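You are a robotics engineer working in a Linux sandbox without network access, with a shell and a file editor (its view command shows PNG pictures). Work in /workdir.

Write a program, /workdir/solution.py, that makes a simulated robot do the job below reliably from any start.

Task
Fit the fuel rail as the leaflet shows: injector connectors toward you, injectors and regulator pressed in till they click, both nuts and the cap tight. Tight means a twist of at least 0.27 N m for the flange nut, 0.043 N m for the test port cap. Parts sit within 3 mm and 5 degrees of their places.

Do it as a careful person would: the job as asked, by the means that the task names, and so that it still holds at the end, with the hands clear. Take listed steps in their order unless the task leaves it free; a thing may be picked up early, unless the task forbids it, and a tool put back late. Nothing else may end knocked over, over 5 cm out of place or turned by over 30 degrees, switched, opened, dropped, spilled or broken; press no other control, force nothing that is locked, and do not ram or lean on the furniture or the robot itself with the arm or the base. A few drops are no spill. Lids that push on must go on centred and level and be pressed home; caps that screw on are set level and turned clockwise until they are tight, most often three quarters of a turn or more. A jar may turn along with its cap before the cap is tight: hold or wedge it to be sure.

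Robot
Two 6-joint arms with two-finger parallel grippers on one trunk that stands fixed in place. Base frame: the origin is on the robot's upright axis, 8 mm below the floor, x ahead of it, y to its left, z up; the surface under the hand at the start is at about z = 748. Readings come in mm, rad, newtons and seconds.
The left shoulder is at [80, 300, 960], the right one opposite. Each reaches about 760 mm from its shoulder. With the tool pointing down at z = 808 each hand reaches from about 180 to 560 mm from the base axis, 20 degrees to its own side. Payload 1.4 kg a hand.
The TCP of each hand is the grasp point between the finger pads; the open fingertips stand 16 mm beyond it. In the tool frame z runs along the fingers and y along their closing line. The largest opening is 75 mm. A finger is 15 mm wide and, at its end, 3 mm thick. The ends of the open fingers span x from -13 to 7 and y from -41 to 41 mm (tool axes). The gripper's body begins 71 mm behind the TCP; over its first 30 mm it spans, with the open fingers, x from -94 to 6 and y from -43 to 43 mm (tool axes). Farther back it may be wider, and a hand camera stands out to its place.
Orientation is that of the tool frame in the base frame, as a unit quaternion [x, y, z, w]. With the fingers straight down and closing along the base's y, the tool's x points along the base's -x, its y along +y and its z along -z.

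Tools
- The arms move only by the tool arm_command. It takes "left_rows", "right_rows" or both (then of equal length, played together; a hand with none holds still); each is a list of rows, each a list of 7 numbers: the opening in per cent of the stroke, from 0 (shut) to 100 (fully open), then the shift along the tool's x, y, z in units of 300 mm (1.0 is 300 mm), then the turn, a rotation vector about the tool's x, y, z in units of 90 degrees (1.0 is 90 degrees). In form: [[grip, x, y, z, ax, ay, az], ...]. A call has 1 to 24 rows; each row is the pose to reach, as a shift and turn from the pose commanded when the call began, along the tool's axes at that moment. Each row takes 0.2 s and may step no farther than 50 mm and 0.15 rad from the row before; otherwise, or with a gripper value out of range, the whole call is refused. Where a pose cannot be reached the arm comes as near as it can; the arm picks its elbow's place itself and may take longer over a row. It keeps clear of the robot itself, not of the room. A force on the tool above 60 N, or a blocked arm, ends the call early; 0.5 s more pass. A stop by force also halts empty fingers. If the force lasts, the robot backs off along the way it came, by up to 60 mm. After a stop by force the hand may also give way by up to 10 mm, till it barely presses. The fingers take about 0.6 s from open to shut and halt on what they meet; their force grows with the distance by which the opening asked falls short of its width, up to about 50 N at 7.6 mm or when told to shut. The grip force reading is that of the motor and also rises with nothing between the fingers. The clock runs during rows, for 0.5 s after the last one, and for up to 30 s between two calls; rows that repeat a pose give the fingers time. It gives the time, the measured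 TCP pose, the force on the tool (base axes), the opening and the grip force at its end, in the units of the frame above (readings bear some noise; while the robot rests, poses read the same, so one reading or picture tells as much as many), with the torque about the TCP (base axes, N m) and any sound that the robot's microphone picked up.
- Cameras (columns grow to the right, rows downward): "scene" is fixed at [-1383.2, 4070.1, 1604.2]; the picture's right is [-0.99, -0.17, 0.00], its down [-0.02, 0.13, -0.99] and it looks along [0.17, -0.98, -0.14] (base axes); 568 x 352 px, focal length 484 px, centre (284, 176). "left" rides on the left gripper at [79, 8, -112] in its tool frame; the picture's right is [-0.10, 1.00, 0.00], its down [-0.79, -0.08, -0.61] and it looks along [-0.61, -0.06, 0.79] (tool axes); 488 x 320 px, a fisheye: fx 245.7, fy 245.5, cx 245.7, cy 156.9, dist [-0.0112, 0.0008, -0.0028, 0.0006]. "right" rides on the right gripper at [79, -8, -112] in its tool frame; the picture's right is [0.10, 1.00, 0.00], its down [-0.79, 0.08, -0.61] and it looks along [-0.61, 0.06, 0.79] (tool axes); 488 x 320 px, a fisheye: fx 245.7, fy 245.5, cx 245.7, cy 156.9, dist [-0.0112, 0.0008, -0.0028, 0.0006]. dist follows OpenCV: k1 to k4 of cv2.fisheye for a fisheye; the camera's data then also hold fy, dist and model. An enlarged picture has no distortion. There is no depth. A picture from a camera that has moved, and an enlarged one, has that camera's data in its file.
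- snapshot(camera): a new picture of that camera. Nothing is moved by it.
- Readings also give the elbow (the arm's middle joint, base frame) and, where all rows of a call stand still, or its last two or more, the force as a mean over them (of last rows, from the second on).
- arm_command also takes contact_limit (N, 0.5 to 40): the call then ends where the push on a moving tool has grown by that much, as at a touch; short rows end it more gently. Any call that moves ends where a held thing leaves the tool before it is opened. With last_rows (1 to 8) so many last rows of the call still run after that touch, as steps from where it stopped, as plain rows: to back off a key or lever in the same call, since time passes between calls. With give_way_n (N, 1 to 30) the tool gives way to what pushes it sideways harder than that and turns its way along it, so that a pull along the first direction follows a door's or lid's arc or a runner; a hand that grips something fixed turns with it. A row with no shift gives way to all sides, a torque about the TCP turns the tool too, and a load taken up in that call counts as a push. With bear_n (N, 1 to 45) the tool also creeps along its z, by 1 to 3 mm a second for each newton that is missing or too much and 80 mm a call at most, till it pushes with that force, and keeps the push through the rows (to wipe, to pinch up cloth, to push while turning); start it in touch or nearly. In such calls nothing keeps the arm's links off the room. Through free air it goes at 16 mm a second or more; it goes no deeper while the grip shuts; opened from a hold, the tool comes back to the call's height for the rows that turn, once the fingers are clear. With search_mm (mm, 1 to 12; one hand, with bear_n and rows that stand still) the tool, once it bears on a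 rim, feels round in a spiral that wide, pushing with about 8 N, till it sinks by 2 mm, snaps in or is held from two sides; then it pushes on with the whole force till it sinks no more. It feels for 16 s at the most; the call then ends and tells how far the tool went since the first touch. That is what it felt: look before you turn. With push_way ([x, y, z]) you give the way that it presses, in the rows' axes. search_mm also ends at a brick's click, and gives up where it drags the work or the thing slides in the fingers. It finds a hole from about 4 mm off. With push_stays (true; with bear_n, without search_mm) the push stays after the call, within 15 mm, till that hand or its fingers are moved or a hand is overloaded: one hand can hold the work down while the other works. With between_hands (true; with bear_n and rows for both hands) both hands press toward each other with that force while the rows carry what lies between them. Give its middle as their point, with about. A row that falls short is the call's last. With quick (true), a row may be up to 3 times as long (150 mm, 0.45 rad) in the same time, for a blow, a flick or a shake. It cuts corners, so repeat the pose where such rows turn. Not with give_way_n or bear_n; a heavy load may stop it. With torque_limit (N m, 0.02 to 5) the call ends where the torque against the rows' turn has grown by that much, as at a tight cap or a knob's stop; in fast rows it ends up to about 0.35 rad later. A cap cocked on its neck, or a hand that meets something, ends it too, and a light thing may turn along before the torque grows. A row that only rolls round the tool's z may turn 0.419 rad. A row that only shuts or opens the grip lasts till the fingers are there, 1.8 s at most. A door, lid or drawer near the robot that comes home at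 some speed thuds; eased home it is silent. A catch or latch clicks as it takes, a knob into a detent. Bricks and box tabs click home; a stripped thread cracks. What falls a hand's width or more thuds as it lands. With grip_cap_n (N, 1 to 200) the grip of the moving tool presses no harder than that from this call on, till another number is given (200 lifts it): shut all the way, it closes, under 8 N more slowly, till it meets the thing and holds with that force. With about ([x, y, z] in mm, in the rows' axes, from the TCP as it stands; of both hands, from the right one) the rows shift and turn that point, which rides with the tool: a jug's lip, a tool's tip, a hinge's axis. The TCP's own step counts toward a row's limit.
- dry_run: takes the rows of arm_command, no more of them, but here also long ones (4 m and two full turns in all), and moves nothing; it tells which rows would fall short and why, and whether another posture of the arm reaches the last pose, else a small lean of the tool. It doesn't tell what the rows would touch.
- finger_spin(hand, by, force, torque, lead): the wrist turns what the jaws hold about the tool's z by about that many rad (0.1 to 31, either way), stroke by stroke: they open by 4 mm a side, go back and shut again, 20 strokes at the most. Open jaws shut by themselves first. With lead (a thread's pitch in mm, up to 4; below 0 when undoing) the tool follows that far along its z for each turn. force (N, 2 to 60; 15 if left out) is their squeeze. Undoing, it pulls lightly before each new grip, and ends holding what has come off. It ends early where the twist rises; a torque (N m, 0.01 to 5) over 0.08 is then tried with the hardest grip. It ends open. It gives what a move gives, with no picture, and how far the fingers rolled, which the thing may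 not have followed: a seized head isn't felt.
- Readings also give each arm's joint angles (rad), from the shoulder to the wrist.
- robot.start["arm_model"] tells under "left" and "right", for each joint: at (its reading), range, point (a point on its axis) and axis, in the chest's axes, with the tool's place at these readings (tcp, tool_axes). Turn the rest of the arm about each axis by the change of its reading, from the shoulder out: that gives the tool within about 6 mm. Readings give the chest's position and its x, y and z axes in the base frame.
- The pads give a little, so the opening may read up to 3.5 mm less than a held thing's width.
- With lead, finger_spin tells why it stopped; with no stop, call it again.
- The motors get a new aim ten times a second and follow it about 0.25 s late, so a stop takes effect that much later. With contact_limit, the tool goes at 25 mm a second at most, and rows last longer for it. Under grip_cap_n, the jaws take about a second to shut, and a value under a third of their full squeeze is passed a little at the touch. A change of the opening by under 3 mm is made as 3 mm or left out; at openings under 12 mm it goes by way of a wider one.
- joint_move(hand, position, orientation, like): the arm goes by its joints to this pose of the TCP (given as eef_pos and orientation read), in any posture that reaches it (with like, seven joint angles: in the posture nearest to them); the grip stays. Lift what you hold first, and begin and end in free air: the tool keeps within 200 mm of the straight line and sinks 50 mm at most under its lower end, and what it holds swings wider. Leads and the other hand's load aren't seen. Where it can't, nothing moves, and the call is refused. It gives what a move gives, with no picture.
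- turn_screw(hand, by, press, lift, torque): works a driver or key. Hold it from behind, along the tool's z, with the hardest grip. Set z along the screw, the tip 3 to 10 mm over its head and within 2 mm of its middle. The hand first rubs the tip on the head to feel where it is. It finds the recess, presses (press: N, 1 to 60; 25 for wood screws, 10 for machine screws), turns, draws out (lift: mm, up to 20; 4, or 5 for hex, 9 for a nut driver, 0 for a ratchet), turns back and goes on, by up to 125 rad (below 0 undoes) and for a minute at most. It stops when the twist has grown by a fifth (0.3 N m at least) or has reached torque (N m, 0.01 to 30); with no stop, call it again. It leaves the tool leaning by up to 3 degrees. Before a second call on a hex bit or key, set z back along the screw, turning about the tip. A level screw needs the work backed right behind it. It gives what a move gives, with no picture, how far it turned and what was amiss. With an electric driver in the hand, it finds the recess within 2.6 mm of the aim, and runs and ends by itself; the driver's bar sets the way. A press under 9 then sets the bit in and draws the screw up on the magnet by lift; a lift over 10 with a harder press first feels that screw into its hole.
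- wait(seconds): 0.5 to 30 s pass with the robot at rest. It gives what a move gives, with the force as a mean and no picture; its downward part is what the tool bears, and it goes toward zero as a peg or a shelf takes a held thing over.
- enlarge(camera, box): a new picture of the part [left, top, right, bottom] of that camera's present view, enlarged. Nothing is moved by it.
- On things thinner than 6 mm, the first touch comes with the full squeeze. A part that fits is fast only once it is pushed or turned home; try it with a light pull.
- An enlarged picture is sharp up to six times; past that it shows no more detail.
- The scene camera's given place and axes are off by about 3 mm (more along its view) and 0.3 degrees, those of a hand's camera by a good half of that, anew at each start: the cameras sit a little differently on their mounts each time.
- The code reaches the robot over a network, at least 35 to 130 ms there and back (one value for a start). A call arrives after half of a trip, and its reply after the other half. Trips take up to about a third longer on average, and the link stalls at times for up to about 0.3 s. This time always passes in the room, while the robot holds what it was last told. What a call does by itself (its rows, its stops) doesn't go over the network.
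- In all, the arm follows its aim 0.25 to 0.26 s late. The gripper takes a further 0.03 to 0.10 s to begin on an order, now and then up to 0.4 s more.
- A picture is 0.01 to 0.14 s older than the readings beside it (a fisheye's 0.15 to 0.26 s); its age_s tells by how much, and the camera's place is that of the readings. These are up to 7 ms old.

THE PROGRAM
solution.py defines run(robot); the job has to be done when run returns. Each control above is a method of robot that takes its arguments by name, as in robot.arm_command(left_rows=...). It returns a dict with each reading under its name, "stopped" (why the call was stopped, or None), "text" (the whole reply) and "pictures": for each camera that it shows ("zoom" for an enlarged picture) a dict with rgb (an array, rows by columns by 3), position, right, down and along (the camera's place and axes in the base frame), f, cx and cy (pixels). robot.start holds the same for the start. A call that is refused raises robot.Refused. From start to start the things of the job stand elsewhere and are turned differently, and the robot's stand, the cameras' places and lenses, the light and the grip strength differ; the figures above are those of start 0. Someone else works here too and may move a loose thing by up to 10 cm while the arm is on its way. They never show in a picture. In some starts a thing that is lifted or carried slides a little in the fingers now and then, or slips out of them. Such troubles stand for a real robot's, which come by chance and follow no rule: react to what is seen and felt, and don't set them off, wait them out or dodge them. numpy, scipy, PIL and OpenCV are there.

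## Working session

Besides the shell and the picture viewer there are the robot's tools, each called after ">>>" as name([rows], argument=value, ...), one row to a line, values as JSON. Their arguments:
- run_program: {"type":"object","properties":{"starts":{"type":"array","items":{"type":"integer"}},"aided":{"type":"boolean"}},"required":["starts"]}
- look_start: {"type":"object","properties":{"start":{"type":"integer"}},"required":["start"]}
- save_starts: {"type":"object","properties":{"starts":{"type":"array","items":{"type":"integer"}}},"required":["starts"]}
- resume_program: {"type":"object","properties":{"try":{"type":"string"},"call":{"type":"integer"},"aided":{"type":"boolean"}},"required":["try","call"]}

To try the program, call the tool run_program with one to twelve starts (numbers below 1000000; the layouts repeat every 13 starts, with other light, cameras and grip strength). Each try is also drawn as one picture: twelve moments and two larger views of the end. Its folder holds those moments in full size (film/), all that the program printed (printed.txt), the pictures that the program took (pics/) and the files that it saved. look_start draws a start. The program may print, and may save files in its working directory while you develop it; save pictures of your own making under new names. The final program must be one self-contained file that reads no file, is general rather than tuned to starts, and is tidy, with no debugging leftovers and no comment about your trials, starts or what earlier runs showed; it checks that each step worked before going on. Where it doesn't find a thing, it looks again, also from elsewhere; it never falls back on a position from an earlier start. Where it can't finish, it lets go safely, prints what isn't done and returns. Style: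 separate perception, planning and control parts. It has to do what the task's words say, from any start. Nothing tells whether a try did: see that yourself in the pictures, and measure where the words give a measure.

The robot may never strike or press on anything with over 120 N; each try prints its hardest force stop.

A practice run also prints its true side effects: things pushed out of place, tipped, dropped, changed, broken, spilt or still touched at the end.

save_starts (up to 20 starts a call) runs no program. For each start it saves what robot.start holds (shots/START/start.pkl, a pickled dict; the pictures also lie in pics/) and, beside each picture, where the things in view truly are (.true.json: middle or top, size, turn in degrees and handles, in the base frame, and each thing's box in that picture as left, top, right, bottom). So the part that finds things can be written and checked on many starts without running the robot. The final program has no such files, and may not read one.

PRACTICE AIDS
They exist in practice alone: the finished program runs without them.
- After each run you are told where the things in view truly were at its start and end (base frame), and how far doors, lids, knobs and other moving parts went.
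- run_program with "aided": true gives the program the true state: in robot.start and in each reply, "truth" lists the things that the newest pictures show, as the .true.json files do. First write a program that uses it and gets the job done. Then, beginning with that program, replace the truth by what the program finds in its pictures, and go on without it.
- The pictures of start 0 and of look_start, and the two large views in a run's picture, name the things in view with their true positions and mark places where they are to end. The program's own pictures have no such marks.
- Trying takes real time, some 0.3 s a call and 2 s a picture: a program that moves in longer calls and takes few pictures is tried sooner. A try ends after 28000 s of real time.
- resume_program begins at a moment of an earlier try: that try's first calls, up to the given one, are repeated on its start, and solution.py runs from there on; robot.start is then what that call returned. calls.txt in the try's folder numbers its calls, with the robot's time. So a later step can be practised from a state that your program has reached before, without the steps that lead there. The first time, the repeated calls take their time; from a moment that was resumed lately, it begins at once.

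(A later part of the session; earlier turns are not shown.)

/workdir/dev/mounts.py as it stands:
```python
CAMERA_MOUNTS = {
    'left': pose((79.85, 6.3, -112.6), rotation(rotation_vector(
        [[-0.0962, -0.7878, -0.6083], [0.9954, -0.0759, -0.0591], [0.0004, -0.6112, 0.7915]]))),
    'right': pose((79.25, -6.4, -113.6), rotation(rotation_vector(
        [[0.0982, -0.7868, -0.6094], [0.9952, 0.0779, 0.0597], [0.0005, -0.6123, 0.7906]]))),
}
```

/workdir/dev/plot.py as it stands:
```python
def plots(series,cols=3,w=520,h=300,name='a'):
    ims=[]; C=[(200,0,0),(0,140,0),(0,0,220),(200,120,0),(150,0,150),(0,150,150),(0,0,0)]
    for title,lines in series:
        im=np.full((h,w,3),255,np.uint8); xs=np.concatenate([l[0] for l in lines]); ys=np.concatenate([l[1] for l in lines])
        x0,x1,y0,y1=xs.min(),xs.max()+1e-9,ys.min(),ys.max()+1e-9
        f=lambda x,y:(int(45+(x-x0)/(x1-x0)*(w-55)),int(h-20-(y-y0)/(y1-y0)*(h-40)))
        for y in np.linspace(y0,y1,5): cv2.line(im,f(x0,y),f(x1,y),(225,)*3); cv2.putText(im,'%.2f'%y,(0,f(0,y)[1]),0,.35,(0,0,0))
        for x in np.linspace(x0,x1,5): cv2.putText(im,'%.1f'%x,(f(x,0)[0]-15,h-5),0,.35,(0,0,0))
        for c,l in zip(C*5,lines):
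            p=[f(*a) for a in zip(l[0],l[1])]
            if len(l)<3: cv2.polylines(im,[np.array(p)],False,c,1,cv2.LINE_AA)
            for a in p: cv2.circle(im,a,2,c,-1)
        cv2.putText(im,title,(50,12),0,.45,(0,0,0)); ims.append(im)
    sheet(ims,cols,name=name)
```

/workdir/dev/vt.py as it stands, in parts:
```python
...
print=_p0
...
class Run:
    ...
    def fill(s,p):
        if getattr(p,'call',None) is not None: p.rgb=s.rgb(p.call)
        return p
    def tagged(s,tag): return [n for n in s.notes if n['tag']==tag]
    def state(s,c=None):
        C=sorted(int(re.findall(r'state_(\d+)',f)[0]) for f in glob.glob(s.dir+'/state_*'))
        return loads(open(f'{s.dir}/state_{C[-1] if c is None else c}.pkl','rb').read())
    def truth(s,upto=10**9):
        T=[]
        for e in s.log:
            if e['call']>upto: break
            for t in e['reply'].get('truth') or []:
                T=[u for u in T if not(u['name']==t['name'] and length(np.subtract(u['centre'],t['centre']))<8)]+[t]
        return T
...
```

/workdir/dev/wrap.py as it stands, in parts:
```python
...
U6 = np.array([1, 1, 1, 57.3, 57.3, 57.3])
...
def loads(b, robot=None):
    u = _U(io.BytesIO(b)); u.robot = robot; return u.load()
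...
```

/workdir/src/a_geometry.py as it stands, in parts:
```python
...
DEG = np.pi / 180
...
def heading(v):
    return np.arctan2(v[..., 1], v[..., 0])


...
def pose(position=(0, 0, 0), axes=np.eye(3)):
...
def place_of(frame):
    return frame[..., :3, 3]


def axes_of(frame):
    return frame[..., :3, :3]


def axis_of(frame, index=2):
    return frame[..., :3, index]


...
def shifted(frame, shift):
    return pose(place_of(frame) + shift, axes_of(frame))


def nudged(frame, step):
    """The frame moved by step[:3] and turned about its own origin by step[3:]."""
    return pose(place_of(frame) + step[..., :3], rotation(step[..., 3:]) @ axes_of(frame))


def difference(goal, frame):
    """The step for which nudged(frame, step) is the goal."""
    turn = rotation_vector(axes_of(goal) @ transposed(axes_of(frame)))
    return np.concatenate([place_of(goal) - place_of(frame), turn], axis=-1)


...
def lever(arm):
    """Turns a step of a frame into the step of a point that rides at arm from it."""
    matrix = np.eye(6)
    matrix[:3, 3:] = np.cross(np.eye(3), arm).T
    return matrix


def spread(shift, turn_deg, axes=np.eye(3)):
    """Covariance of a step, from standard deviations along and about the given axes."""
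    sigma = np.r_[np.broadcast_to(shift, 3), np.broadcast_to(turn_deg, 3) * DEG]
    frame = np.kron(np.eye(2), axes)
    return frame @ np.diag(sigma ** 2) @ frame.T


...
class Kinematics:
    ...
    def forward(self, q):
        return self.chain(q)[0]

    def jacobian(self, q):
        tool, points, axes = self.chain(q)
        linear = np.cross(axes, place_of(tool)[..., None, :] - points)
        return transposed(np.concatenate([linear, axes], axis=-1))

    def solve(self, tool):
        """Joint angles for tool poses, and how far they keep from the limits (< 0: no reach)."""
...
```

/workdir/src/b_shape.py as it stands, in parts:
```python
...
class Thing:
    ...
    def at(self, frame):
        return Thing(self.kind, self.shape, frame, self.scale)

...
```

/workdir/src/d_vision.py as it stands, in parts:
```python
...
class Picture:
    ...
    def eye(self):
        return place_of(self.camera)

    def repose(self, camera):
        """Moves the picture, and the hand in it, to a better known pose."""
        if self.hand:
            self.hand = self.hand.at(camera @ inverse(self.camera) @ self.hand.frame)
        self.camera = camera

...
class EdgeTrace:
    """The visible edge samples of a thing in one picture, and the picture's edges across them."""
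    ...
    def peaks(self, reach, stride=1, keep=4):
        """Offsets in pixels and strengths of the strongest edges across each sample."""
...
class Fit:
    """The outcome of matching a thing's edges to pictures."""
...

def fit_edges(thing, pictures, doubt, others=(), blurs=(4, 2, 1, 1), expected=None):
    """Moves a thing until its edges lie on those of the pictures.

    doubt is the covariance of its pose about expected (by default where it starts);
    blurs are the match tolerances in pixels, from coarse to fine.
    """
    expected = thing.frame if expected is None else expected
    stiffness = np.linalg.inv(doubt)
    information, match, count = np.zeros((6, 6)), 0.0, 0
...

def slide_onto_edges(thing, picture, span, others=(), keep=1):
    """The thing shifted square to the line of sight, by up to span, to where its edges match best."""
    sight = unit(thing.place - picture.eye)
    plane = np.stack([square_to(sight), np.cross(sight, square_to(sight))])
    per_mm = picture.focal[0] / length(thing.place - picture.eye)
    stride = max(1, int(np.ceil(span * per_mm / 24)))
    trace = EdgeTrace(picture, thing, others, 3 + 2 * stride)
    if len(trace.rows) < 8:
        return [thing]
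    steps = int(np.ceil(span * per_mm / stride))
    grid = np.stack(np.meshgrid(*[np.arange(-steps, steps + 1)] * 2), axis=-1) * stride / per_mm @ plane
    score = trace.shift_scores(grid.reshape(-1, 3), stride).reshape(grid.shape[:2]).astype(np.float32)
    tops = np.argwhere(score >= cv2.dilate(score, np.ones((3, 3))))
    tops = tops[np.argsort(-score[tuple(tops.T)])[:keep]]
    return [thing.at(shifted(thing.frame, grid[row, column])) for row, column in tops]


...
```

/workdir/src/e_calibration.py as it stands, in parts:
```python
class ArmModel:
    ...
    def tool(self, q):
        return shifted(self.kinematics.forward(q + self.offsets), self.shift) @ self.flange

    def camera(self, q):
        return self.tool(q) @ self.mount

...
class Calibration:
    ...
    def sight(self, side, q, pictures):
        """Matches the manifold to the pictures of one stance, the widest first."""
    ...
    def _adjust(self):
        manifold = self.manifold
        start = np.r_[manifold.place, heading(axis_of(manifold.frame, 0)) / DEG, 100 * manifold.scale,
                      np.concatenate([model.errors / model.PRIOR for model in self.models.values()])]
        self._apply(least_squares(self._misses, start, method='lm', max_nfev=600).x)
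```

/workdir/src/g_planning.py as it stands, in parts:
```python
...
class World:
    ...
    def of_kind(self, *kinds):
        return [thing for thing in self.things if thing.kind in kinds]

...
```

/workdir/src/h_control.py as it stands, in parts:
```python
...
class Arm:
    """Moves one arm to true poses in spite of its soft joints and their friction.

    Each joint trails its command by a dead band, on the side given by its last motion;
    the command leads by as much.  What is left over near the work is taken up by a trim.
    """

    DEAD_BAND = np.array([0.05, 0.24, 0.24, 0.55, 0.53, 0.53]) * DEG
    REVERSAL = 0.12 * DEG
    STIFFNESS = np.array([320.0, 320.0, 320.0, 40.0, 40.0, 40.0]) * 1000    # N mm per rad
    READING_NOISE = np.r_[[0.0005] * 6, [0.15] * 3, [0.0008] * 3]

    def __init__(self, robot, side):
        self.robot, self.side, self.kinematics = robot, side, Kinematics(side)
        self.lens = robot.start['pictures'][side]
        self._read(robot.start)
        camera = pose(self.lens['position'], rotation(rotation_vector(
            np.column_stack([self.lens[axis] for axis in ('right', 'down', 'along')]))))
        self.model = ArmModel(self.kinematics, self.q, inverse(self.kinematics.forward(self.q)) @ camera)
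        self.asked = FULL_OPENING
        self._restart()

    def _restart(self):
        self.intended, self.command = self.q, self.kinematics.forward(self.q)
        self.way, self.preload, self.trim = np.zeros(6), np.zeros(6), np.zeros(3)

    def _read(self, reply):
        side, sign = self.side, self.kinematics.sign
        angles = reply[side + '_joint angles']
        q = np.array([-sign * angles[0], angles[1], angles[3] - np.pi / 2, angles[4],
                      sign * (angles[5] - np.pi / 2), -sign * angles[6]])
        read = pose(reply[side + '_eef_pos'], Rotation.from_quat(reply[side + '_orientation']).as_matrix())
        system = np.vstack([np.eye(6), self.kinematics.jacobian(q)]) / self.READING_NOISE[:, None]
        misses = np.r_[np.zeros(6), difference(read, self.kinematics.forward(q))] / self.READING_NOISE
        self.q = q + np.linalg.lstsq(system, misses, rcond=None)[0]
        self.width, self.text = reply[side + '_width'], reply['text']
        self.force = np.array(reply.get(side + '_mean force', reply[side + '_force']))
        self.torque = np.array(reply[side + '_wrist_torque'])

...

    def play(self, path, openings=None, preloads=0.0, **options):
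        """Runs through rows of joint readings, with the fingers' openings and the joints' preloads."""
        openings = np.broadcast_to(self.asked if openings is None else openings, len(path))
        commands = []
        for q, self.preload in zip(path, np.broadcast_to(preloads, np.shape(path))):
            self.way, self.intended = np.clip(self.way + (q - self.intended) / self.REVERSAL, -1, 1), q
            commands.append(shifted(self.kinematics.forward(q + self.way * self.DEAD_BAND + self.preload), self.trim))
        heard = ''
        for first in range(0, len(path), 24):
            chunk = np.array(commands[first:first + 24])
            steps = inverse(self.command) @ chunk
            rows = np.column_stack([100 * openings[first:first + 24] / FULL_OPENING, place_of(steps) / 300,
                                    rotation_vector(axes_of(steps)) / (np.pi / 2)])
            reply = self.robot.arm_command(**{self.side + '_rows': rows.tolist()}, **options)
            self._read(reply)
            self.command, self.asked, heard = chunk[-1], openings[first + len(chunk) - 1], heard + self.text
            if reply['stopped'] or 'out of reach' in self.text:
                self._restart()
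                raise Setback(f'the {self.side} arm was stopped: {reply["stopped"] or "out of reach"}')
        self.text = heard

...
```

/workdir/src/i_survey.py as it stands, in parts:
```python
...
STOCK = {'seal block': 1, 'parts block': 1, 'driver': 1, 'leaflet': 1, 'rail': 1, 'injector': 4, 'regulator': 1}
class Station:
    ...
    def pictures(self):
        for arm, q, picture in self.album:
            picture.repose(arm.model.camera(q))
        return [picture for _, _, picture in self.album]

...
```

>>> run_program(starts=[26,30])

```text
start 26: the program ran to its end; ended at 178 s after 256 calls; force stops 0; side effects: none; picture: runs/024_start26/film.png
truly, at the start (base frame, mm): injector seal middle [384.0, 270.0, 783.0], turned -88.0 degrees; injector seal middle [448.0, 273.0, 783.0], turned -88.0 degrees; injector seal middle [512.0, 275.0, 783.0], turned -88.0 degrees; injector seal middle [576.0, 277.0, 783.0], turned -88.0 degrees; fuel rail middle [411.0, -49.0, 773.0], turned -85.0 degrees; rail spacer middle [414.0, -302.0, 783.0], turned -87.0 degrees; rail spacer middle [478.0, -300.0, 783.0], turned -87.0 degrees; green injector middle [505.0, 386.0, 759.0], turned 46.0 degrees; green injector middle [665.0, 381.0, 759.0], turned 117.0 degrees; green injector middle [685.0, 210.0, 759.0], turned -58.0 degrees; flange nut middle [417.0, -371.0, 774.0], turned -87.0 degrees; flange nut middle [481.0, -368.0, 774.0], turned -87.0 degrees; pressure regulator middle [384.0, -466.0, 768.0], turned 94.0 degrees; test port cap middle [550.0, -365.0, 778.0], turned -87.0 degrees; injector block middle [482.0, 236.0, 763.0], turned -88.0 degrees; rail parts block middle [511.0, -332.0, 763.0], turned -87.0 degrees
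truly, at the end (base frame, mm): injector seal middle [384.0, 270.0, 783.0], turned -88.0 degrees; injector seal middle [448.0, 273.0, 783.0], turned -88.0 degrees; injector seal middle [512.0, 275.0, 783.0], turned -88.0 degrees; injector seal middle [576.0, 277.0, 783.0], turned -88.0 degrees; fuel rail middle [411.0, -49.0, 773.0], turned -85.0 degrees; rail spacer middle [414.0, -302.0, 783.0], turned -87.0 degrees; rail spacer middle [478.0, -300.0, 783.0], turned -87.0 degrees; green injector middle [505.0, 386.0, 759.0], turned 46.0 degrees; green injector middle [673.0, 48.0, 762.0], turned -9.0 degrees; green injector middle [665.0, 381.0, 759.0], turned 117.0 degrees; green injector middle [685.0, 210.0, 759.0], turned -58.0 degrees; flange nut middle [417.0, -371.0, 774.0], turned -87.0 degrees; flange nut middle [481.0, -368.0, 774.0], turned -87.0 degrees; pressure regulator middle [384.0, -466.0, 768.0], turned 94.0 degrees; test port cap middle [550.0, -365.0, 778.0], turned -87.0 degrees; injector block middle [482.0, 236.0, 763.0], turned -88.0 degrees

start 30: the program ran to its end; ended at 213 s after 258 calls; force stops 0; side effects: none; picture: runs/024_start30/film.png
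truly, at the start (base frame, mm): injector seal middle [388.0, 308.0, 780.0], turned -90.0 degrees; injector seal middle [452.0, 308.0, 780.0], turned -90.0 degrees; injector seal middle [516.0, 309.0, 780.0], turned -90.0 degrees; injector seal middle [581.0, 309.0, 780.0], turned -90.0 degrees; fuel rail middle [409.0, -25.0, 770.0], turned -91.0 degrees; rail spacer middle [393.0, -276.0, 780.0], turned -90.0 degrees; rail spacer middle [457.0, -275.0, 780.0], turned -90.0 degrees; green injector middle [317.0, 206.0, 756.0], turned 158.0 degrees; green injector middle [489.0, 402.0, 756.0], turned -39.0 degrees; flange nut middle [394.0, -344.0, 771.0], turned -90.0 degrees; flange nut middle [458.0, -343.0, 771.0], turned -90.0 degrees; pressure regulator middle [580.0, -206.0, 774.0], turned -41.0 degrees; test port cap middle [527.0, -343.0, 775.0], turned -90.0 degrees; rail parts block middle [489.0, -309.0, 760.0], turned -90.0 degrees; nut driver middle [462.0, -475.0, 823.0], turned -104.0 degrees; nut driver stand middle [462.0, -475.0, 764.0], turned -104.0 degrees
truly, at the end (base frame, mm): injector seal middle [388.0, 308.0, 780.0], turned -90.0 degrees; injector seal middle [452.0, 308.0, 780.0], turned -90.0 degrees; fuel rail middle [409.0, -25.0, 770.0], turned -91.0 degrees; rail spacer middle [393.0, -276.0, 780.0], turned -90.0 degrees; rail spacer middle [457.0, -275.0, 780.0], turned -90.0 degrees; green injector middle [317.0, 206.0, 756.0], turned 158.0 degrees; green injector middle [669.0, 117.0, 759.0], turned 8.0 degrees; green injector middle [489.0, 402.0, 756.0], turned -39.0 degrees; green injector middle [659.0, -14.0, 762.0], turned 1.0 degrees; flange nut middle [394.0, -344.0, 771.0], turned -90.0 degrees; flange nut middle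 [458.0, -343.0, 771.0], turned -90.0 degrees; pressure regulator middle [580.0, -206.0, 774.0], turned -41.0 degrees; test port cap middle [527.0, -343.0, 775.0], turned -90.0 degrees; nut driver middle [462.0, -475.0, 823.0], turned -104.0 degrees; injector block middle [485.0, 271.0, 760.0], turned -90.0 degrees; nut driver stand middle [462.0, -475.0, 764.0], turned -104.0 degrees
```

View /workdir/pics/o1.png

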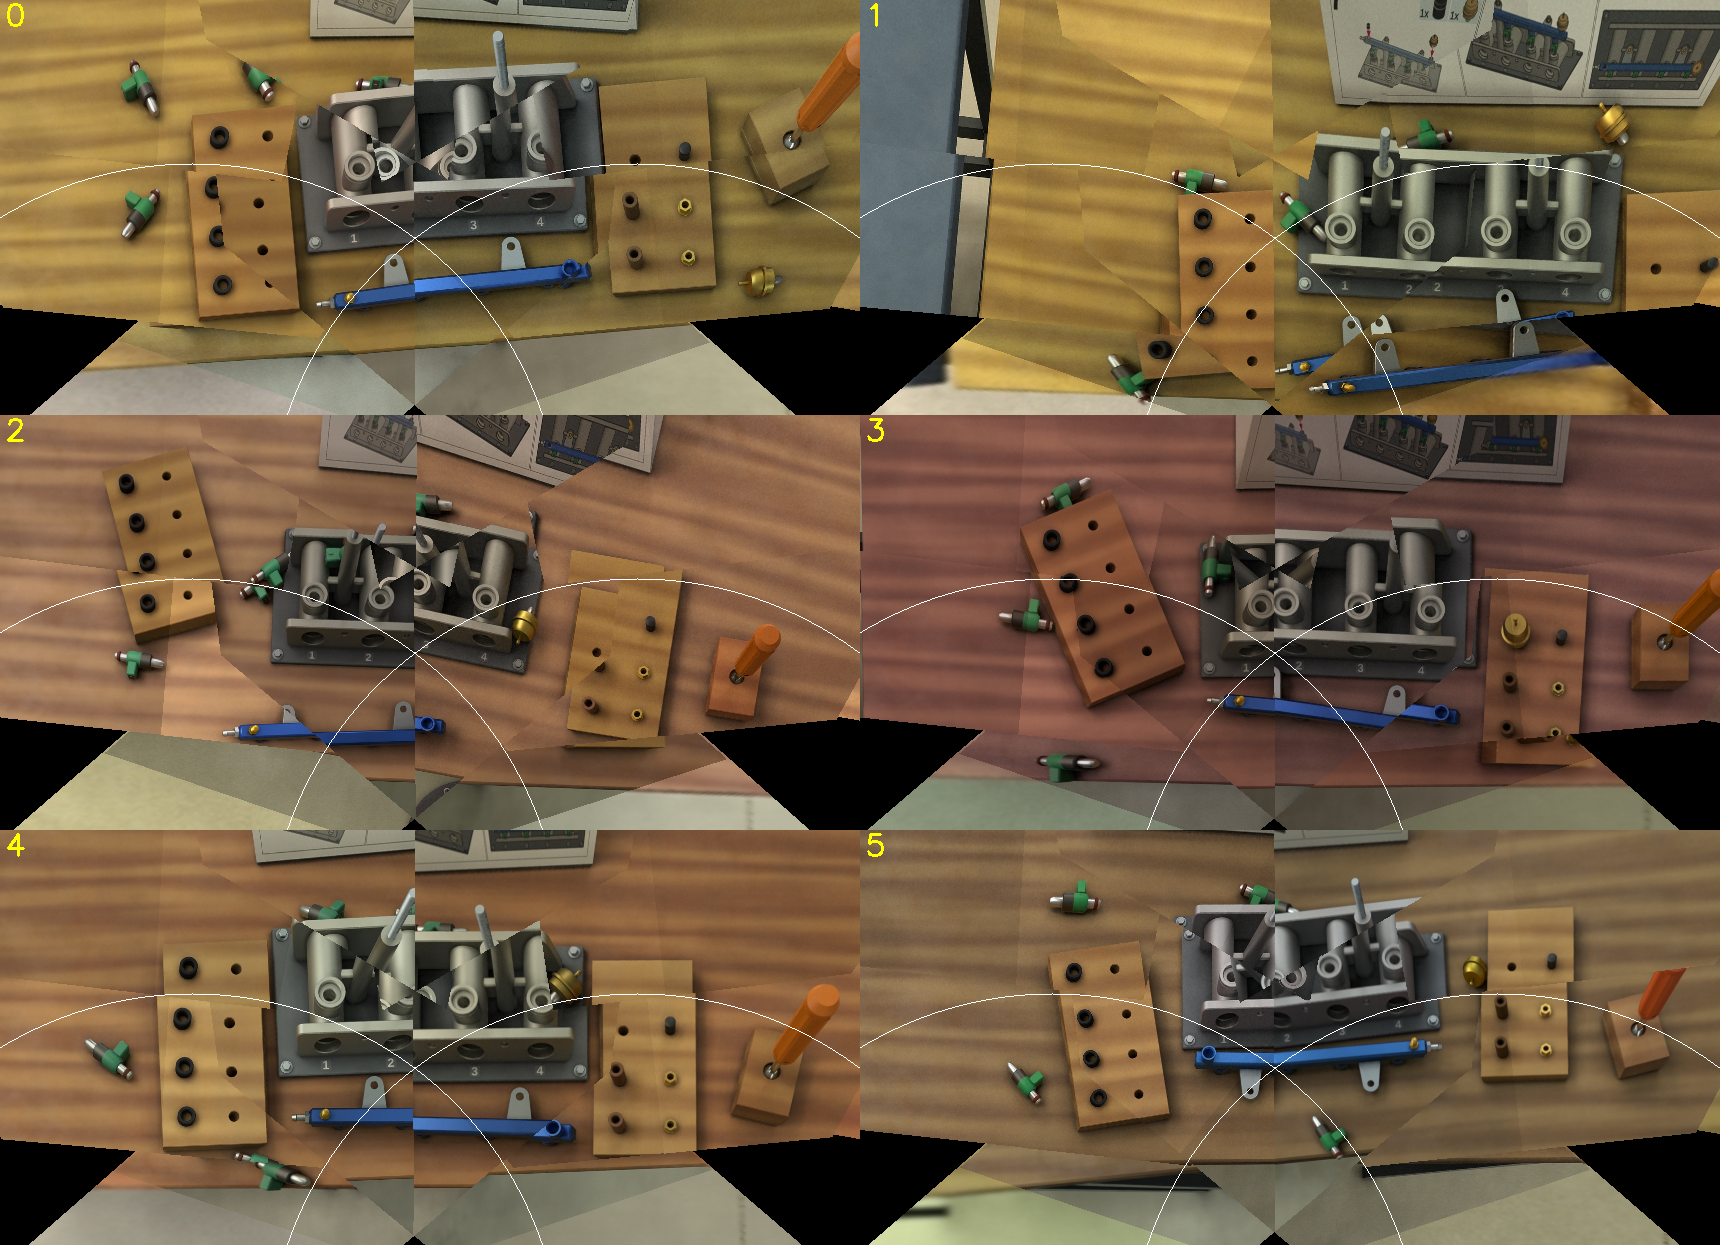

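View /workdir/pics/o2.png

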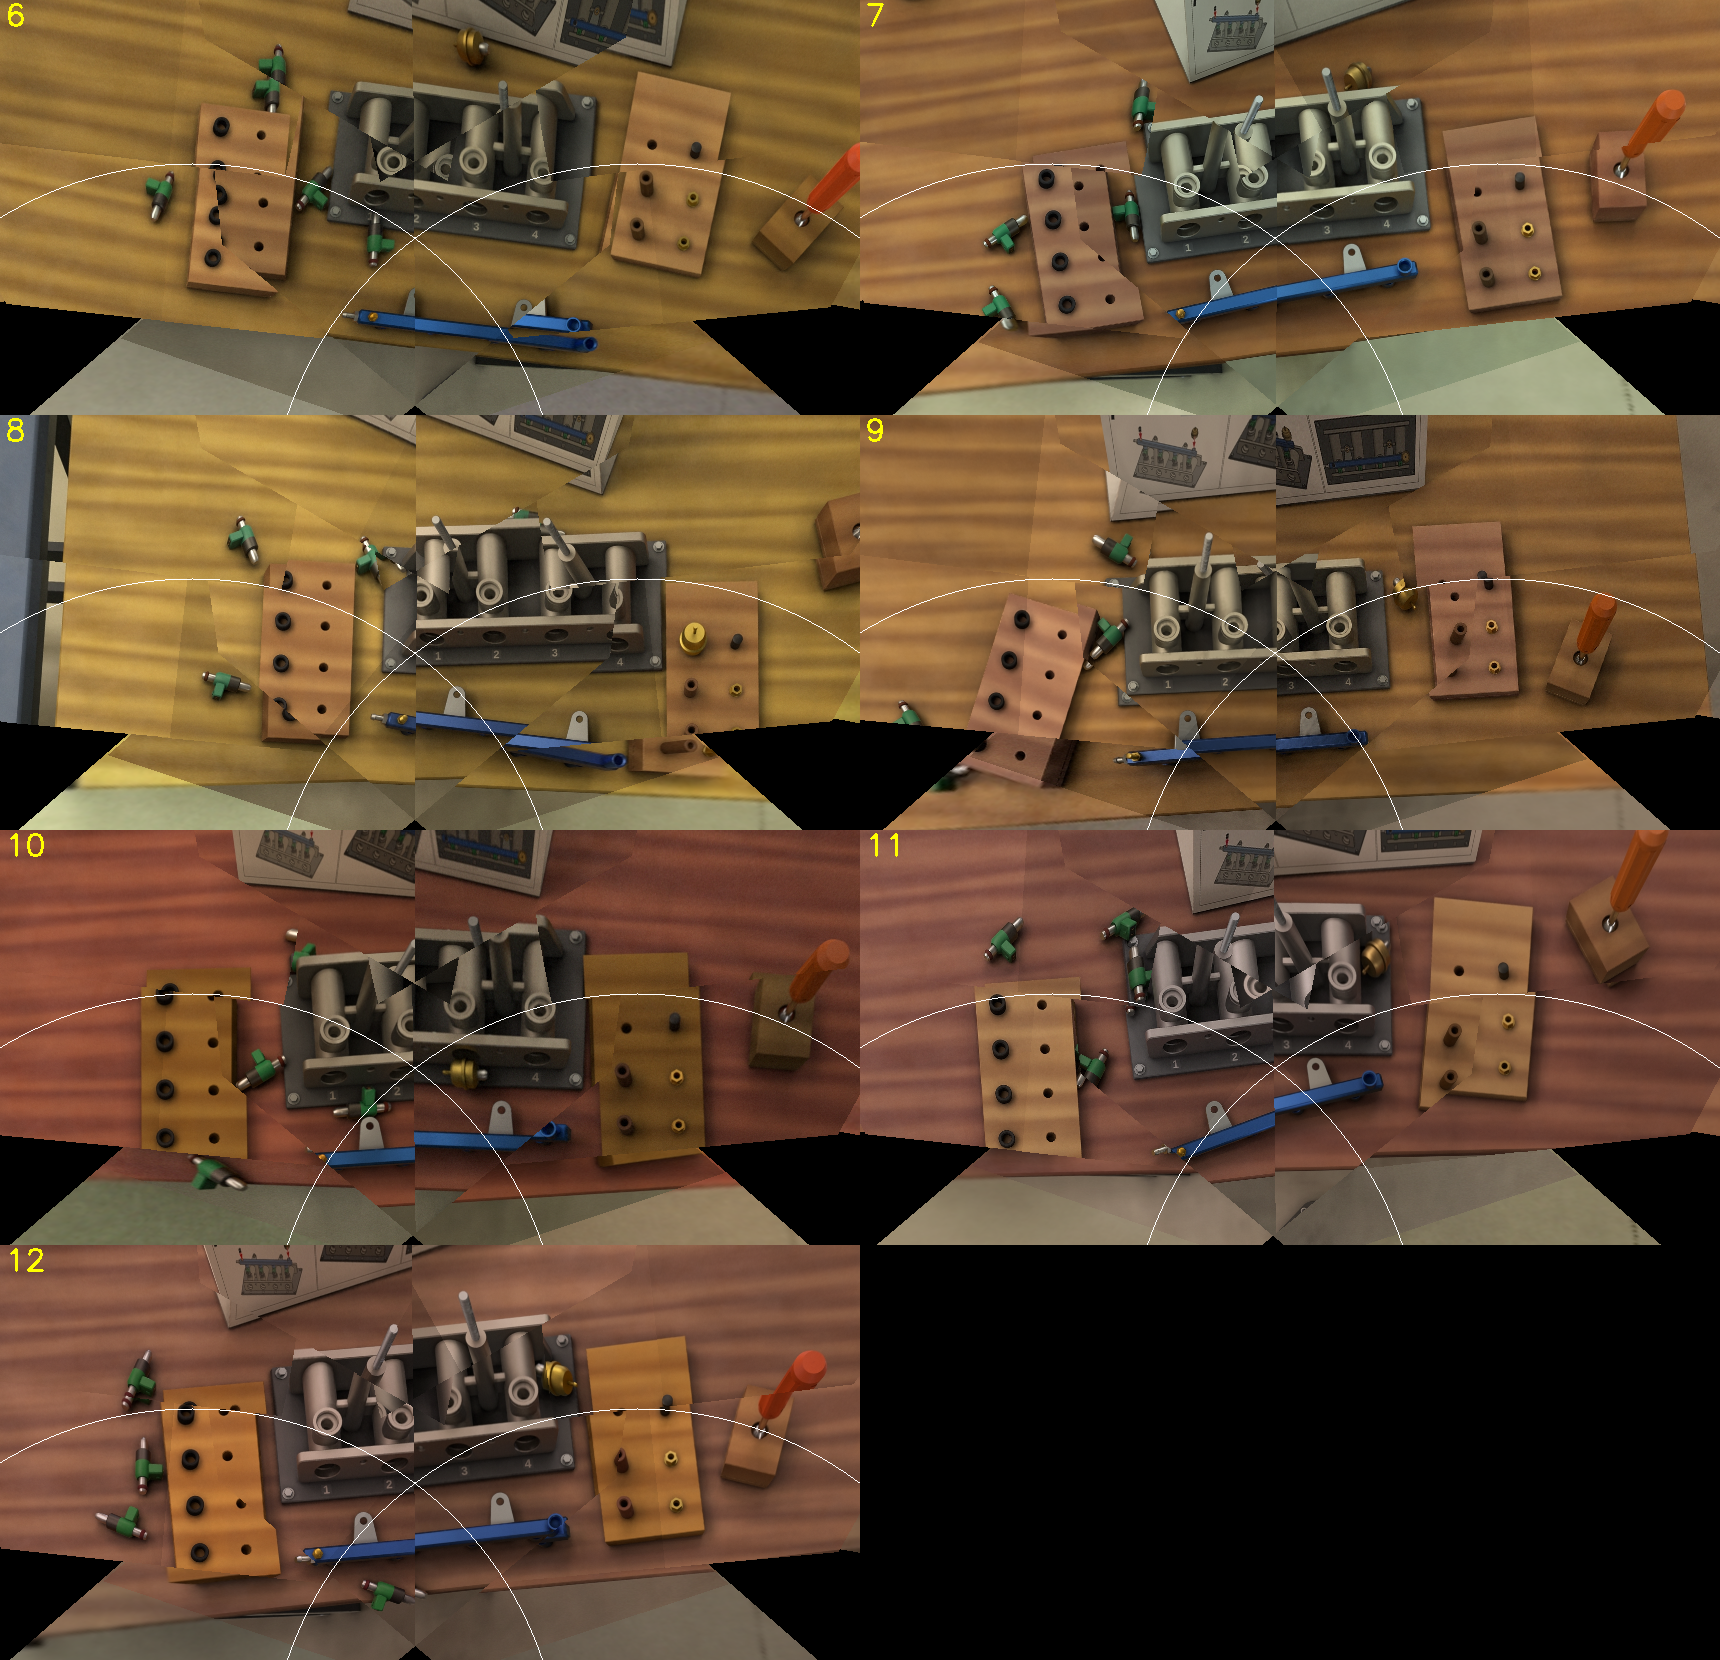

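```bash
cd /workdir; cat > dev/hy1.py <<'E'
exec(open('/workdir/dev/vt.py').read()); exec(open('/workdir/dev/plot.py').read())
out={}
for n in ('024_start26/','024_start30/'):
    R=Run(n); S=R.state(); arm=S.arms['left']; m=arm.model; M=S.world.manifold
    L=R.tagged('loop'); D=[]
    for l in L:
        p=R.fill(l['picture'])
        f=fit_edges(M,[p],spread(5,1),blurs=(4,2,1.5,1,1))
        D.append(dict(q=l['q'],intended=l['intended'],way=l['way'],cmd=l['cmd'],step=difference(f.thing.frame,M.frame),info=f.information,match=f.match))
    out[n]=D
    print(n,np.mean([d['match'] for d in D]),D[0]['q'])
pickle.dump(out,open('/workdir/dev/hy.pkl','wb'))
E
time python3 dev/hy1.py
cat > dev/hy2.py <<'E'
exec(open('/workdir/dev/vt.py').read()); exec(open('/workdir/dev/plot.py').read())
out=pickle.load(open('/workdir/dev/hy.pkl','rb')); ser=[]
for n,D in out.items():
    R=Run(n); S=R.state(); arm=S.arms['left']; m=arm.model; M=S.world.manifold
    E=[];Sd=[]
    for d in D:
        J=lever(M.place-place_of(m.tool(d['q'])))@m.kinematics.jacobian(d['q']+m.offsets)
        E.append(-np.linalg.solve(J,d['step'])/DEG); Sd.append(np.sqrt(np.diag(np.linalg.inv(J.T@d['info']@J)))/DEG)
    E=np.array(E); Q=np.array([d['q'] for d in D])/DEG; print(np.mean(Sd,0),E.std(0),E.mean(0))
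    for j in range(6): ser.append((f'{n} j{j+1} true-read vs read',[(Q[:,j]-Q[:,j].mean(),E[:,j])]))
plots(ser,cols=3,w=480,h=240)
E
python3 dev/hy2.py
```

```text
024_start26/ 0.7876282769145913 [-0.29  0.83 -0.59  1.11 -0.5  -1.61]
024_start30/ 0.7567766669225211 [-0.16  0.81 -0.44  1.03 -0.7  -1.92]
[0.02 0.08 0.16 0.12 0.05 0.04] [0.15 0.17 0.35 0.26 0.08 0.1 ] [ 0.1   0.01 -0.09  0.21  0.02  0.05]
[0.02 0.08 0.16 0.14 0.05 0.04] [0.15 0.1  0.16 0.13 0.05 0.08] [-0.03  1.32 -2.74  2.14  0.28  0.07]
real	0m17.858s
user	0m34.358s
sys	0m0.801s
```

View /workdir/pics/a.png

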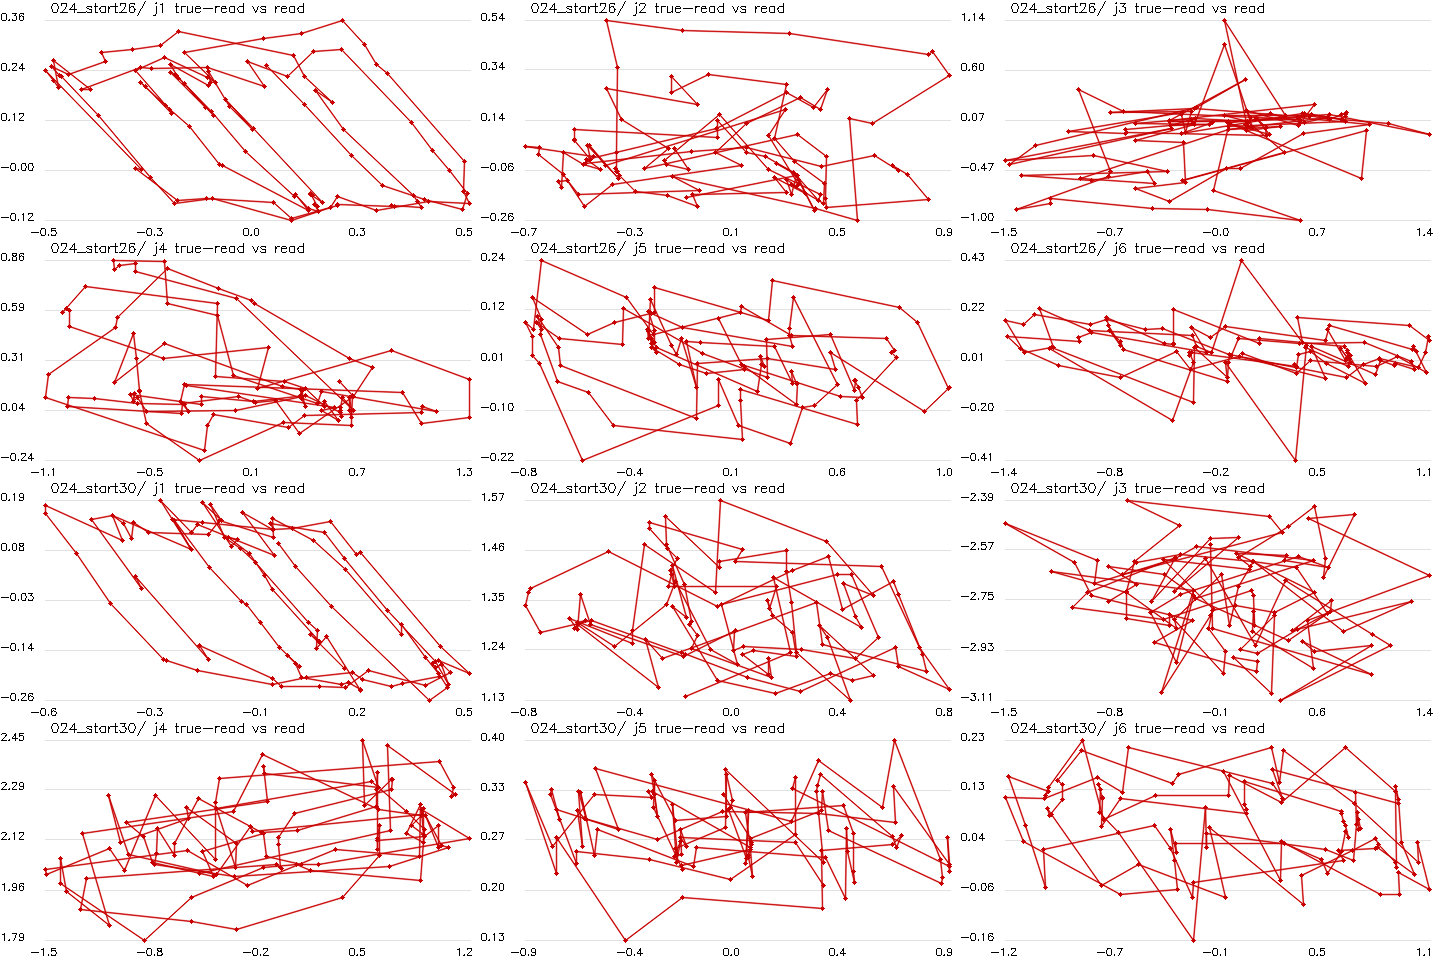

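```bash
cd /workdir; cat > dev/hy3.py <<'E'
exec(open('/workdir/dev/vt.py').read())
out=pickle.load(open('/workdir/dev/hy.pkl','rb'))
for n,D in out.items():
    R=Run(n); S=R.state(); arm=S.arms['left']; m=arm.model; C=S.calibration
    print(n,'step',np.mean([d['step'] for d in D],0)*U6,np.std([d['step'] for d in D],0)*U6)
    def show():
        print(' err',m.errors[:6]/DEG,m.errors[6:12],m.errors[12:]/DEG,C.manifold.place,C.manifold.scale)
        for s,q,seen,w in C.sightings:
            T=m.camera(q)@pose(place_of(seen)*C.manifold.scale,axes_of(seen)); print('   ',q,difference(T,C.manifold.frame)*U6)
    show()
    ways=[s['way'] for s in R.tagged('sight') if s['found']]
    C.sightings=[(s,q-w*np.r_[.17*DEG,0,0,0,0,0],a,b) for (s,q,a,b),w in zip(C.sightings,ways)]
    C._adjust()
    l=R.tagged('loop')[5]; p=R.fill(l['picture']); q=l['q']-l['way']*np.r_[.17*DEG,0,0,0,0,0]; p.repose(m.camera(q))
    f=fit_edges(C.manifold,[p],spread(5,1),blurs=(4,2,1.5,1,1)); print(' after backlash',difference(f.thing.frame,C.manifold.frame)*U6)
    C.sight('left',q,[p]); show()
E
python3 dev/hy3.py; tail -qn1 runs/022*/dbg.txt
```

```text
024_start26/ step [ 0.15 -1.2  -0.08 -0.06 -0.09 -0.06] [1.15 1.21 0.92 0.08 0.16 0.16]
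 err [ 0.   -0.01  0.32 -0.02  0.7   2.9 ] [ 0.   -0.   -1.77 -0.02  0.13 -1.53] [ 0.25 -0.25  0.04] [526.33 -51.26 751.04] 0.9958426662129272
    [-0.6   0.35 -0.36  1.41 -0.   -0.31] [-3.06 -0.16 -0.04  0.08  0.63 -0.09]
    [-0.37  0.5  -0.53  1.17 -0.22  1.73] [ 1.23  0.01 -0.04  0.01 -0.43 -0.08]
    [-0.95  0.68 -0.56  1.16  0.55 -1.72] [-0.2   0.11  1.16  0.02  0.08  0.06]
    [-0.99  0.79 -0.66  1.15  0.67  1.7 ] [ 0.92 -0.14  0.17  0.11 -0.15 -0.04]
    [-0.06  0.52 -0.23  1.01 -0.68  1.56] [-0.25  1.01  0.81  0.    0.17  0.  ]
    [-0.31  0.44 -0.4   1.22 -0.34  0.67] [-1.38 -2.42 -1.47 -0.14  0.01 -0.1 ]
    [-1.19  0.27  0.08  0.85  0.74 -1.19] [-0.24 -0.79  1.38 -0.14 -0.13  0.  ]
    [-0.8   0.54 -0.75  1.4   0.2  -1.26] [ 0.79  1.84 -1.33 -0.08  0.3   0.32]
 after backlash [-0.33  0.   -1.85  0.08  0.1  -0.16]
 err [ 0.    0.2  -0.09  0.15  0.67  3.  ] [ 0.   -0.   -1.83  0.41  0.08 -3.37] [ 0.25 -0.22  0.05] [525.29 -51.42 751.45] 0.9978537734052224
    [-0.6   0.35 -0.36  1.41 -0.   -0.31] [-2.01  0.4   0.63  0.06  0.63  0.05]
    [-0.37  0.5  -0.53  1.17 -0.22  1.73] [ 0.4  -1.06  0.32  0.03 -0.5  -0.26]
    [-0.95  0.68 -0.56  1.16  0.55 -1.72] [0.12 0.48 1.23 0.03 0.12 0.22]
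    [-0.98  0.79 -0.66  1.15  0.67  1.7 ] [ 1.38  0.74  0.33  0.15 -0.15  0.13]
    [-0.06  0.52 -0.23  1.01 -0.68  1.56] [-0.67  0.42  1.01  0.02  0.08 -0.16]
    [-0.31  0.44 -0.4   1.22 -0.34  0.67] [-0.14 -0.85 -0.99 -0.13 -0.04  0.05]
    [-1.19  0.27  0.08  0.85  0.74 -1.19] [-0.09 -0.56  1.41 -0.1  -0.09  0.18]
    [-0.8   0.54 -0.75  1.4   0.2  -1.26] [-0.75 -0.14 -1.13 -0.08  0.31  0.12]
    [-0.29  0.83 -0.57  1.12 -0.49 -1.59] [-0.54 -0.17 -0.97  0.02  0.05 -0.12]
024_start30/ step [-0.8  -0.99 -0.02 -0.38 -0.62  0.04] [0.96 1.2  0.65 0.05 0.11 0.15]
 err [ 0.    0.57  0.13 -0.19 -1.55  2.25] [ 0.   -0.   -1.16 -0.06  0.47 -1.33] [ 0.02 -0.12  0.03] [513.84 -22.64 747.28] 1.0018415032696366
    [-0.6   0.36 -0.38  1.41  0.   -0.3 ] [ 0.02 -0.44 -1.25  0.09  0.33  0.11]
    [-0.31  0.39 -0.38  1.12 -0.21  1.78] [ 1.   -0.31 -0.96 -0.02 -0.51  0.06]
    [-1.08  0.57 -0.6   1.39  0.62 -1.86] [-0.63 -0.25  1.   -0.1   0.17 -0.25]
    [-0.86  0.9  -0.74  1.18  0.52  1.79] [ 0.16  1.39 -0.33  0.08  0.27  0.17]
    [-1.2   0.57 -0.46  1.32  0.79  1.9 ] [ 0.69 -0.35  0.85  0.08 -0.31 -0.18]
    [-1.2   0.17  0.21  0.8   0.79 -1.17] [-0.57 -0.77  1.57 -0.18 -0.06 -0.01]
    [ 0.04  0.35  0.    0.97 -0.81  0.66] [-0.29 -0.96 -0.21 -0.25  0.18  0.03]
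    [ 0.05  0.53 -0.27  1.19 -0.83  1.75] [-0.18 -0.23  0.31 -0.06  0.03  0.02]
 after backlash [ 0.01 -0.79 -0.5  -0.37 -0.75 -0.02]
 err [ 0.    0.83 -0.48  0.28 -1.53  2.11] [ 0.    0.   -1.23  0.44 -0.51 -2.17] [-0.12 -0.15  0.04] [512.94 -22.2  747.71] 0.9992405085068448
    [-0.59  0.36 -0.38  1.41  0.   -0.3 ] [ 0.36  1.21 -0.84  0.27  0.37  0.37]
    [-0.32  0.39 -0.38  1.12 -0.21  1.78] [ 0.36 -0.89 -0.66 -0.11 -0.45 -0.05]
    [-1.08  0.57 -0.6   1.39  0.62 -1.86] [-0.48  0.1   1.16  0.03  0.28  0.04]
    [-0.87  0.9  -0.74  1.18  0.52  1.79] [-0.6   0.04 -0.09  0.    0.28 -0.03]
    [-1.19  0.57 -0.46  1.32  0.79  1.9 ] [ 1.51  0.28  1.74  0.01 -0.27 -0.07]
    [-1.2   0.17  0.21  0.8   0.79 -1.17] [-0.51 -0.75  1.6  -0.06 -0.05  0.3 ]
    [ 0.03  0.35  0.    0.97 -0.81  0.66] [-1.16 -1.25 -0.31 -0.19  0.32 -0.01]
    [ 0.04  0.53 -0.27  1.19 -0.83  1.75] [-0.6  -0.33 -0.07 -0.13  0.16 -0.04]
    [-0.15  0.82 -0.42  1.06 -0.69 -1.9 ] [ 0.62 -0.79 -0.31 -0.26 -0.45 -0.09]
[249] wall 502 cpu 68 calls wall 381
[344] wall 636 cpu 93 calls wall 486
[134] wall 301 cpu 51 calls wall 200
[117] wall 282 cpu 44 calls wall 179
[126] wall 275 cpu 44 calls wall 189
[141] wall 311 cpu 50 calls wall 210
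[136] wall 304 cpu 48 calls wall 203
[134] wall 298 cpu 47 calls wall 206
[143] wall 294 cpu 49 calls wall 212
```

```bash
cd /workdir; git status >/dev/null 2>&1 || echo nogit; python3 - <<'E'
import re
p='src/h_control.py'; s=open(p).read()
s=s.replace('''    Each joint trails its command by a dead band, on the side given by its last motion;
    the command leads by as much.  What is left over near the work is taken up by a trim.
    """

    DEAD_BAND = np.array([0.05, 0.24, 0.24, 0.55, 0.53, 0.53]) * DEG
''','''    Each joint trails its command by a dead band, on the side given by its last motion;
    the command leads by as much.  The upright joint also has play that its reading doesn't show.
    What is left over near the work is taken up by a trim.
    """

    DEAD_BAND = np.array([0.21, 0.24, 0.24, 0.55, 0.53, 0.53]) * DEG
    PLAY = 0.16 * DEG
''')
s=s.replace('''        self.lens = robot.start['pictures'][side]
''','''        self.lens, self.column = robot.start['pictures'][side], None
''')
s=s.replace('''        self.width, self.text =''','''        if self.column is not None:
            self.q[0] = np.clip(self.column, self.q[0] - self.PLAY, self.q[0] + self.PLAY)
        self.column = self.q[0]
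        self.width, self.text =''')
s=s.replace('''        commands = []
        for q, self.preload in zip(path, np.broadcast_to(preloads, np.shape(path))):
            self.way, self.intended = np.clip(self.way + (q - self.intended) / self.REVERSAL, -1, 1), q
            commands.append(shifted(self.kinematics.forward(q + self.way * self.DEAD_BAND + self.preload), self.trim))
        heard = ''
        for first in range(0, len(path), 24):
            chunk = np.array(commands[first:first + 24])
''','''        preloads, heard = np.broadcast_to(preloads, np.shape(path)), ''
        for first in range(0, len(path), 24):
            chunk = np.array(list(map(self._lead, path[first:first + 24], preloads[first:])))
''')
s=s.replace('''    def play(self, path''','''    def _lead(self, q, preload):
        """The pose to command so that the joints go on to q."""
        way = np.clip(self.way + (q - self.intended) / self.REVERSAL, -1, 1)
        if way[0] * self.way[0] < 0:
            self.column = self.intended[0] + self.q[0] - self.called[0]
        self.way, self.intended, self.preload = way, q, preload
        return shifted(self.kinematics.forward(q + way * self.DEAD_BAND + preload), self.trim)

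    def play(self, path''')
s=s.replace('''            chunk = np.array(list(map''','''            self.called = self.intended
            chunk = np.array(list(map''')
s=s.replace("self.intended, self.command = self.q, self.kinematics.forward(self.q)","self.intended, self.called, self.command = self.q, self.q, self.kinematics.forward(self.q)")
open(p,'w').write(s)

p='src/d_vision.py'; s=open(p).read()
a=s.index('def fit_edges('); b=s.index('def slide_onto_edges')
s=s[:a]+'''def fit_edges(thing, pictures, doubt, others=(), blurs=(4, 2, 1, 1), expected=None, slack=0.001):
    """Moves a thing until its edges lie on those of the pictures.

    doubt is the covariance of its pose about expected (by default where it starts);
    blurs are the match tolerances in pixels, from coarse to fine;
    slack is by how much each picture's own place may be off.
    """
    expected = thing.frame if expected is None else expected
    stiffness = np.eye(6 + 3 * len(pictures)) / slack ** 2
    stiffness[:6, :6] = np.linalg.inv(doubt)
    shifts = np.zeros((len(pictures), 3))
    for blur in blurs:
        stride = max(1, int(round(blur / 2.5)))
        traces = [EdgeTrace(picture, thing.at(shifted(thing.frame, shift)), others, 3 + blur / 2)
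                  for picture, shift in zip(pictures, shifts)]
        jacobian = np.vstack([np.hstack([trace.jacobian, np.kron(slot, trace.jacobian[:, :3])])
                              for trace, slot in zip(traces, np.eye(len(traces)))])
        if len(jacobian) < 8:
            return Fit(thing, np.zeros((6, 6)), 0.0, 0)
        found = [trace.peaks(int(np.ceil(3 * blur / stride)), stride) for trace in traces]
        offsets, strengths = (np.vstack(part) for part in zip(*found))
        strayed, step = np.r_[difference(thing.frame, expected), shifts.ravel()], np.zeros(len(stiffness))
        for sigma in blur * np.array([1.2, 1, 1, 0.8, 0.8, 0.7]):
            misses = offsets - (jacobian @ step)[:, None]
            votes = strengths ** 2 * np.exp(-0.5 * (misses / sigma) ** 2)
            votes /= votes.sum(axis=1, keepdims=True) + 0.08
            weight = votes.sum(axis=1) / (2 * sigma) ** 2
            pull = (votes * offsets).sum(axis=1) / (2 * sigma) ** 2
            information = jacobian.T @ (jacobian * weight[:, None])
            step = np.linalg.solve(information + stiffness, jacobian.T @ pull - stiffness @ strayed)
        thing, shifts = thing.at(nudged(thing.frame, step[:6])), shifts + step[6:].reshape(-1, 3)
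    return Fit(thing, information[:6, :6], float(votes.sum(axis=1).mean()), len(jacobian))


'''+s[b:]
open(p,'w').write(s)
E
mv src/i_survey.py src/j_survey.py; mv src/h_control.py src/i_control.py
cat > /tmp/t.py <<'E'
exec(open('/workdir/dev/vt.py').read())
for n in range(13):
    W=loads(pickle.load(open(f'/workdir/dev/world{n}.pkl','rb'))); M=W.manifold
    print(n,M.place,round(heading(axis_of(M.frame,0))/DEG),round(M.scale,2),sorted(set(STOCK)-{t.kind for t in W.things}))
    print('   ',[(t.kind[0],*np.round(t.middle-W.table*Z).astype(int).tolist(),round(heading(axis_of(t.frame))/DEG),round(axis_of(t.frame)[2],1),round(axis_of(t.frame,1)[2],1)) for t in W.of_kind('injector','regulator')].__repr__().replace('np.float64',''))
R=Run('022_start13/'); print([t for t in R.truth() if 'green' in t['name'] or 'regul' in t['name']][:3])
E
python3 /tmp/t.py
```

```text
nogitTraceback (most recent call last):
  File "/tmp/t.py", line 3, in <module>
    W=loads(pickle.load(open(f'/workdir/dev/world{n}.pkl','rb'))); M=W.manifold
                                                                     ^^^^^^^^^^
AttributeError: 'list' object has no attribute 'manifold'
```

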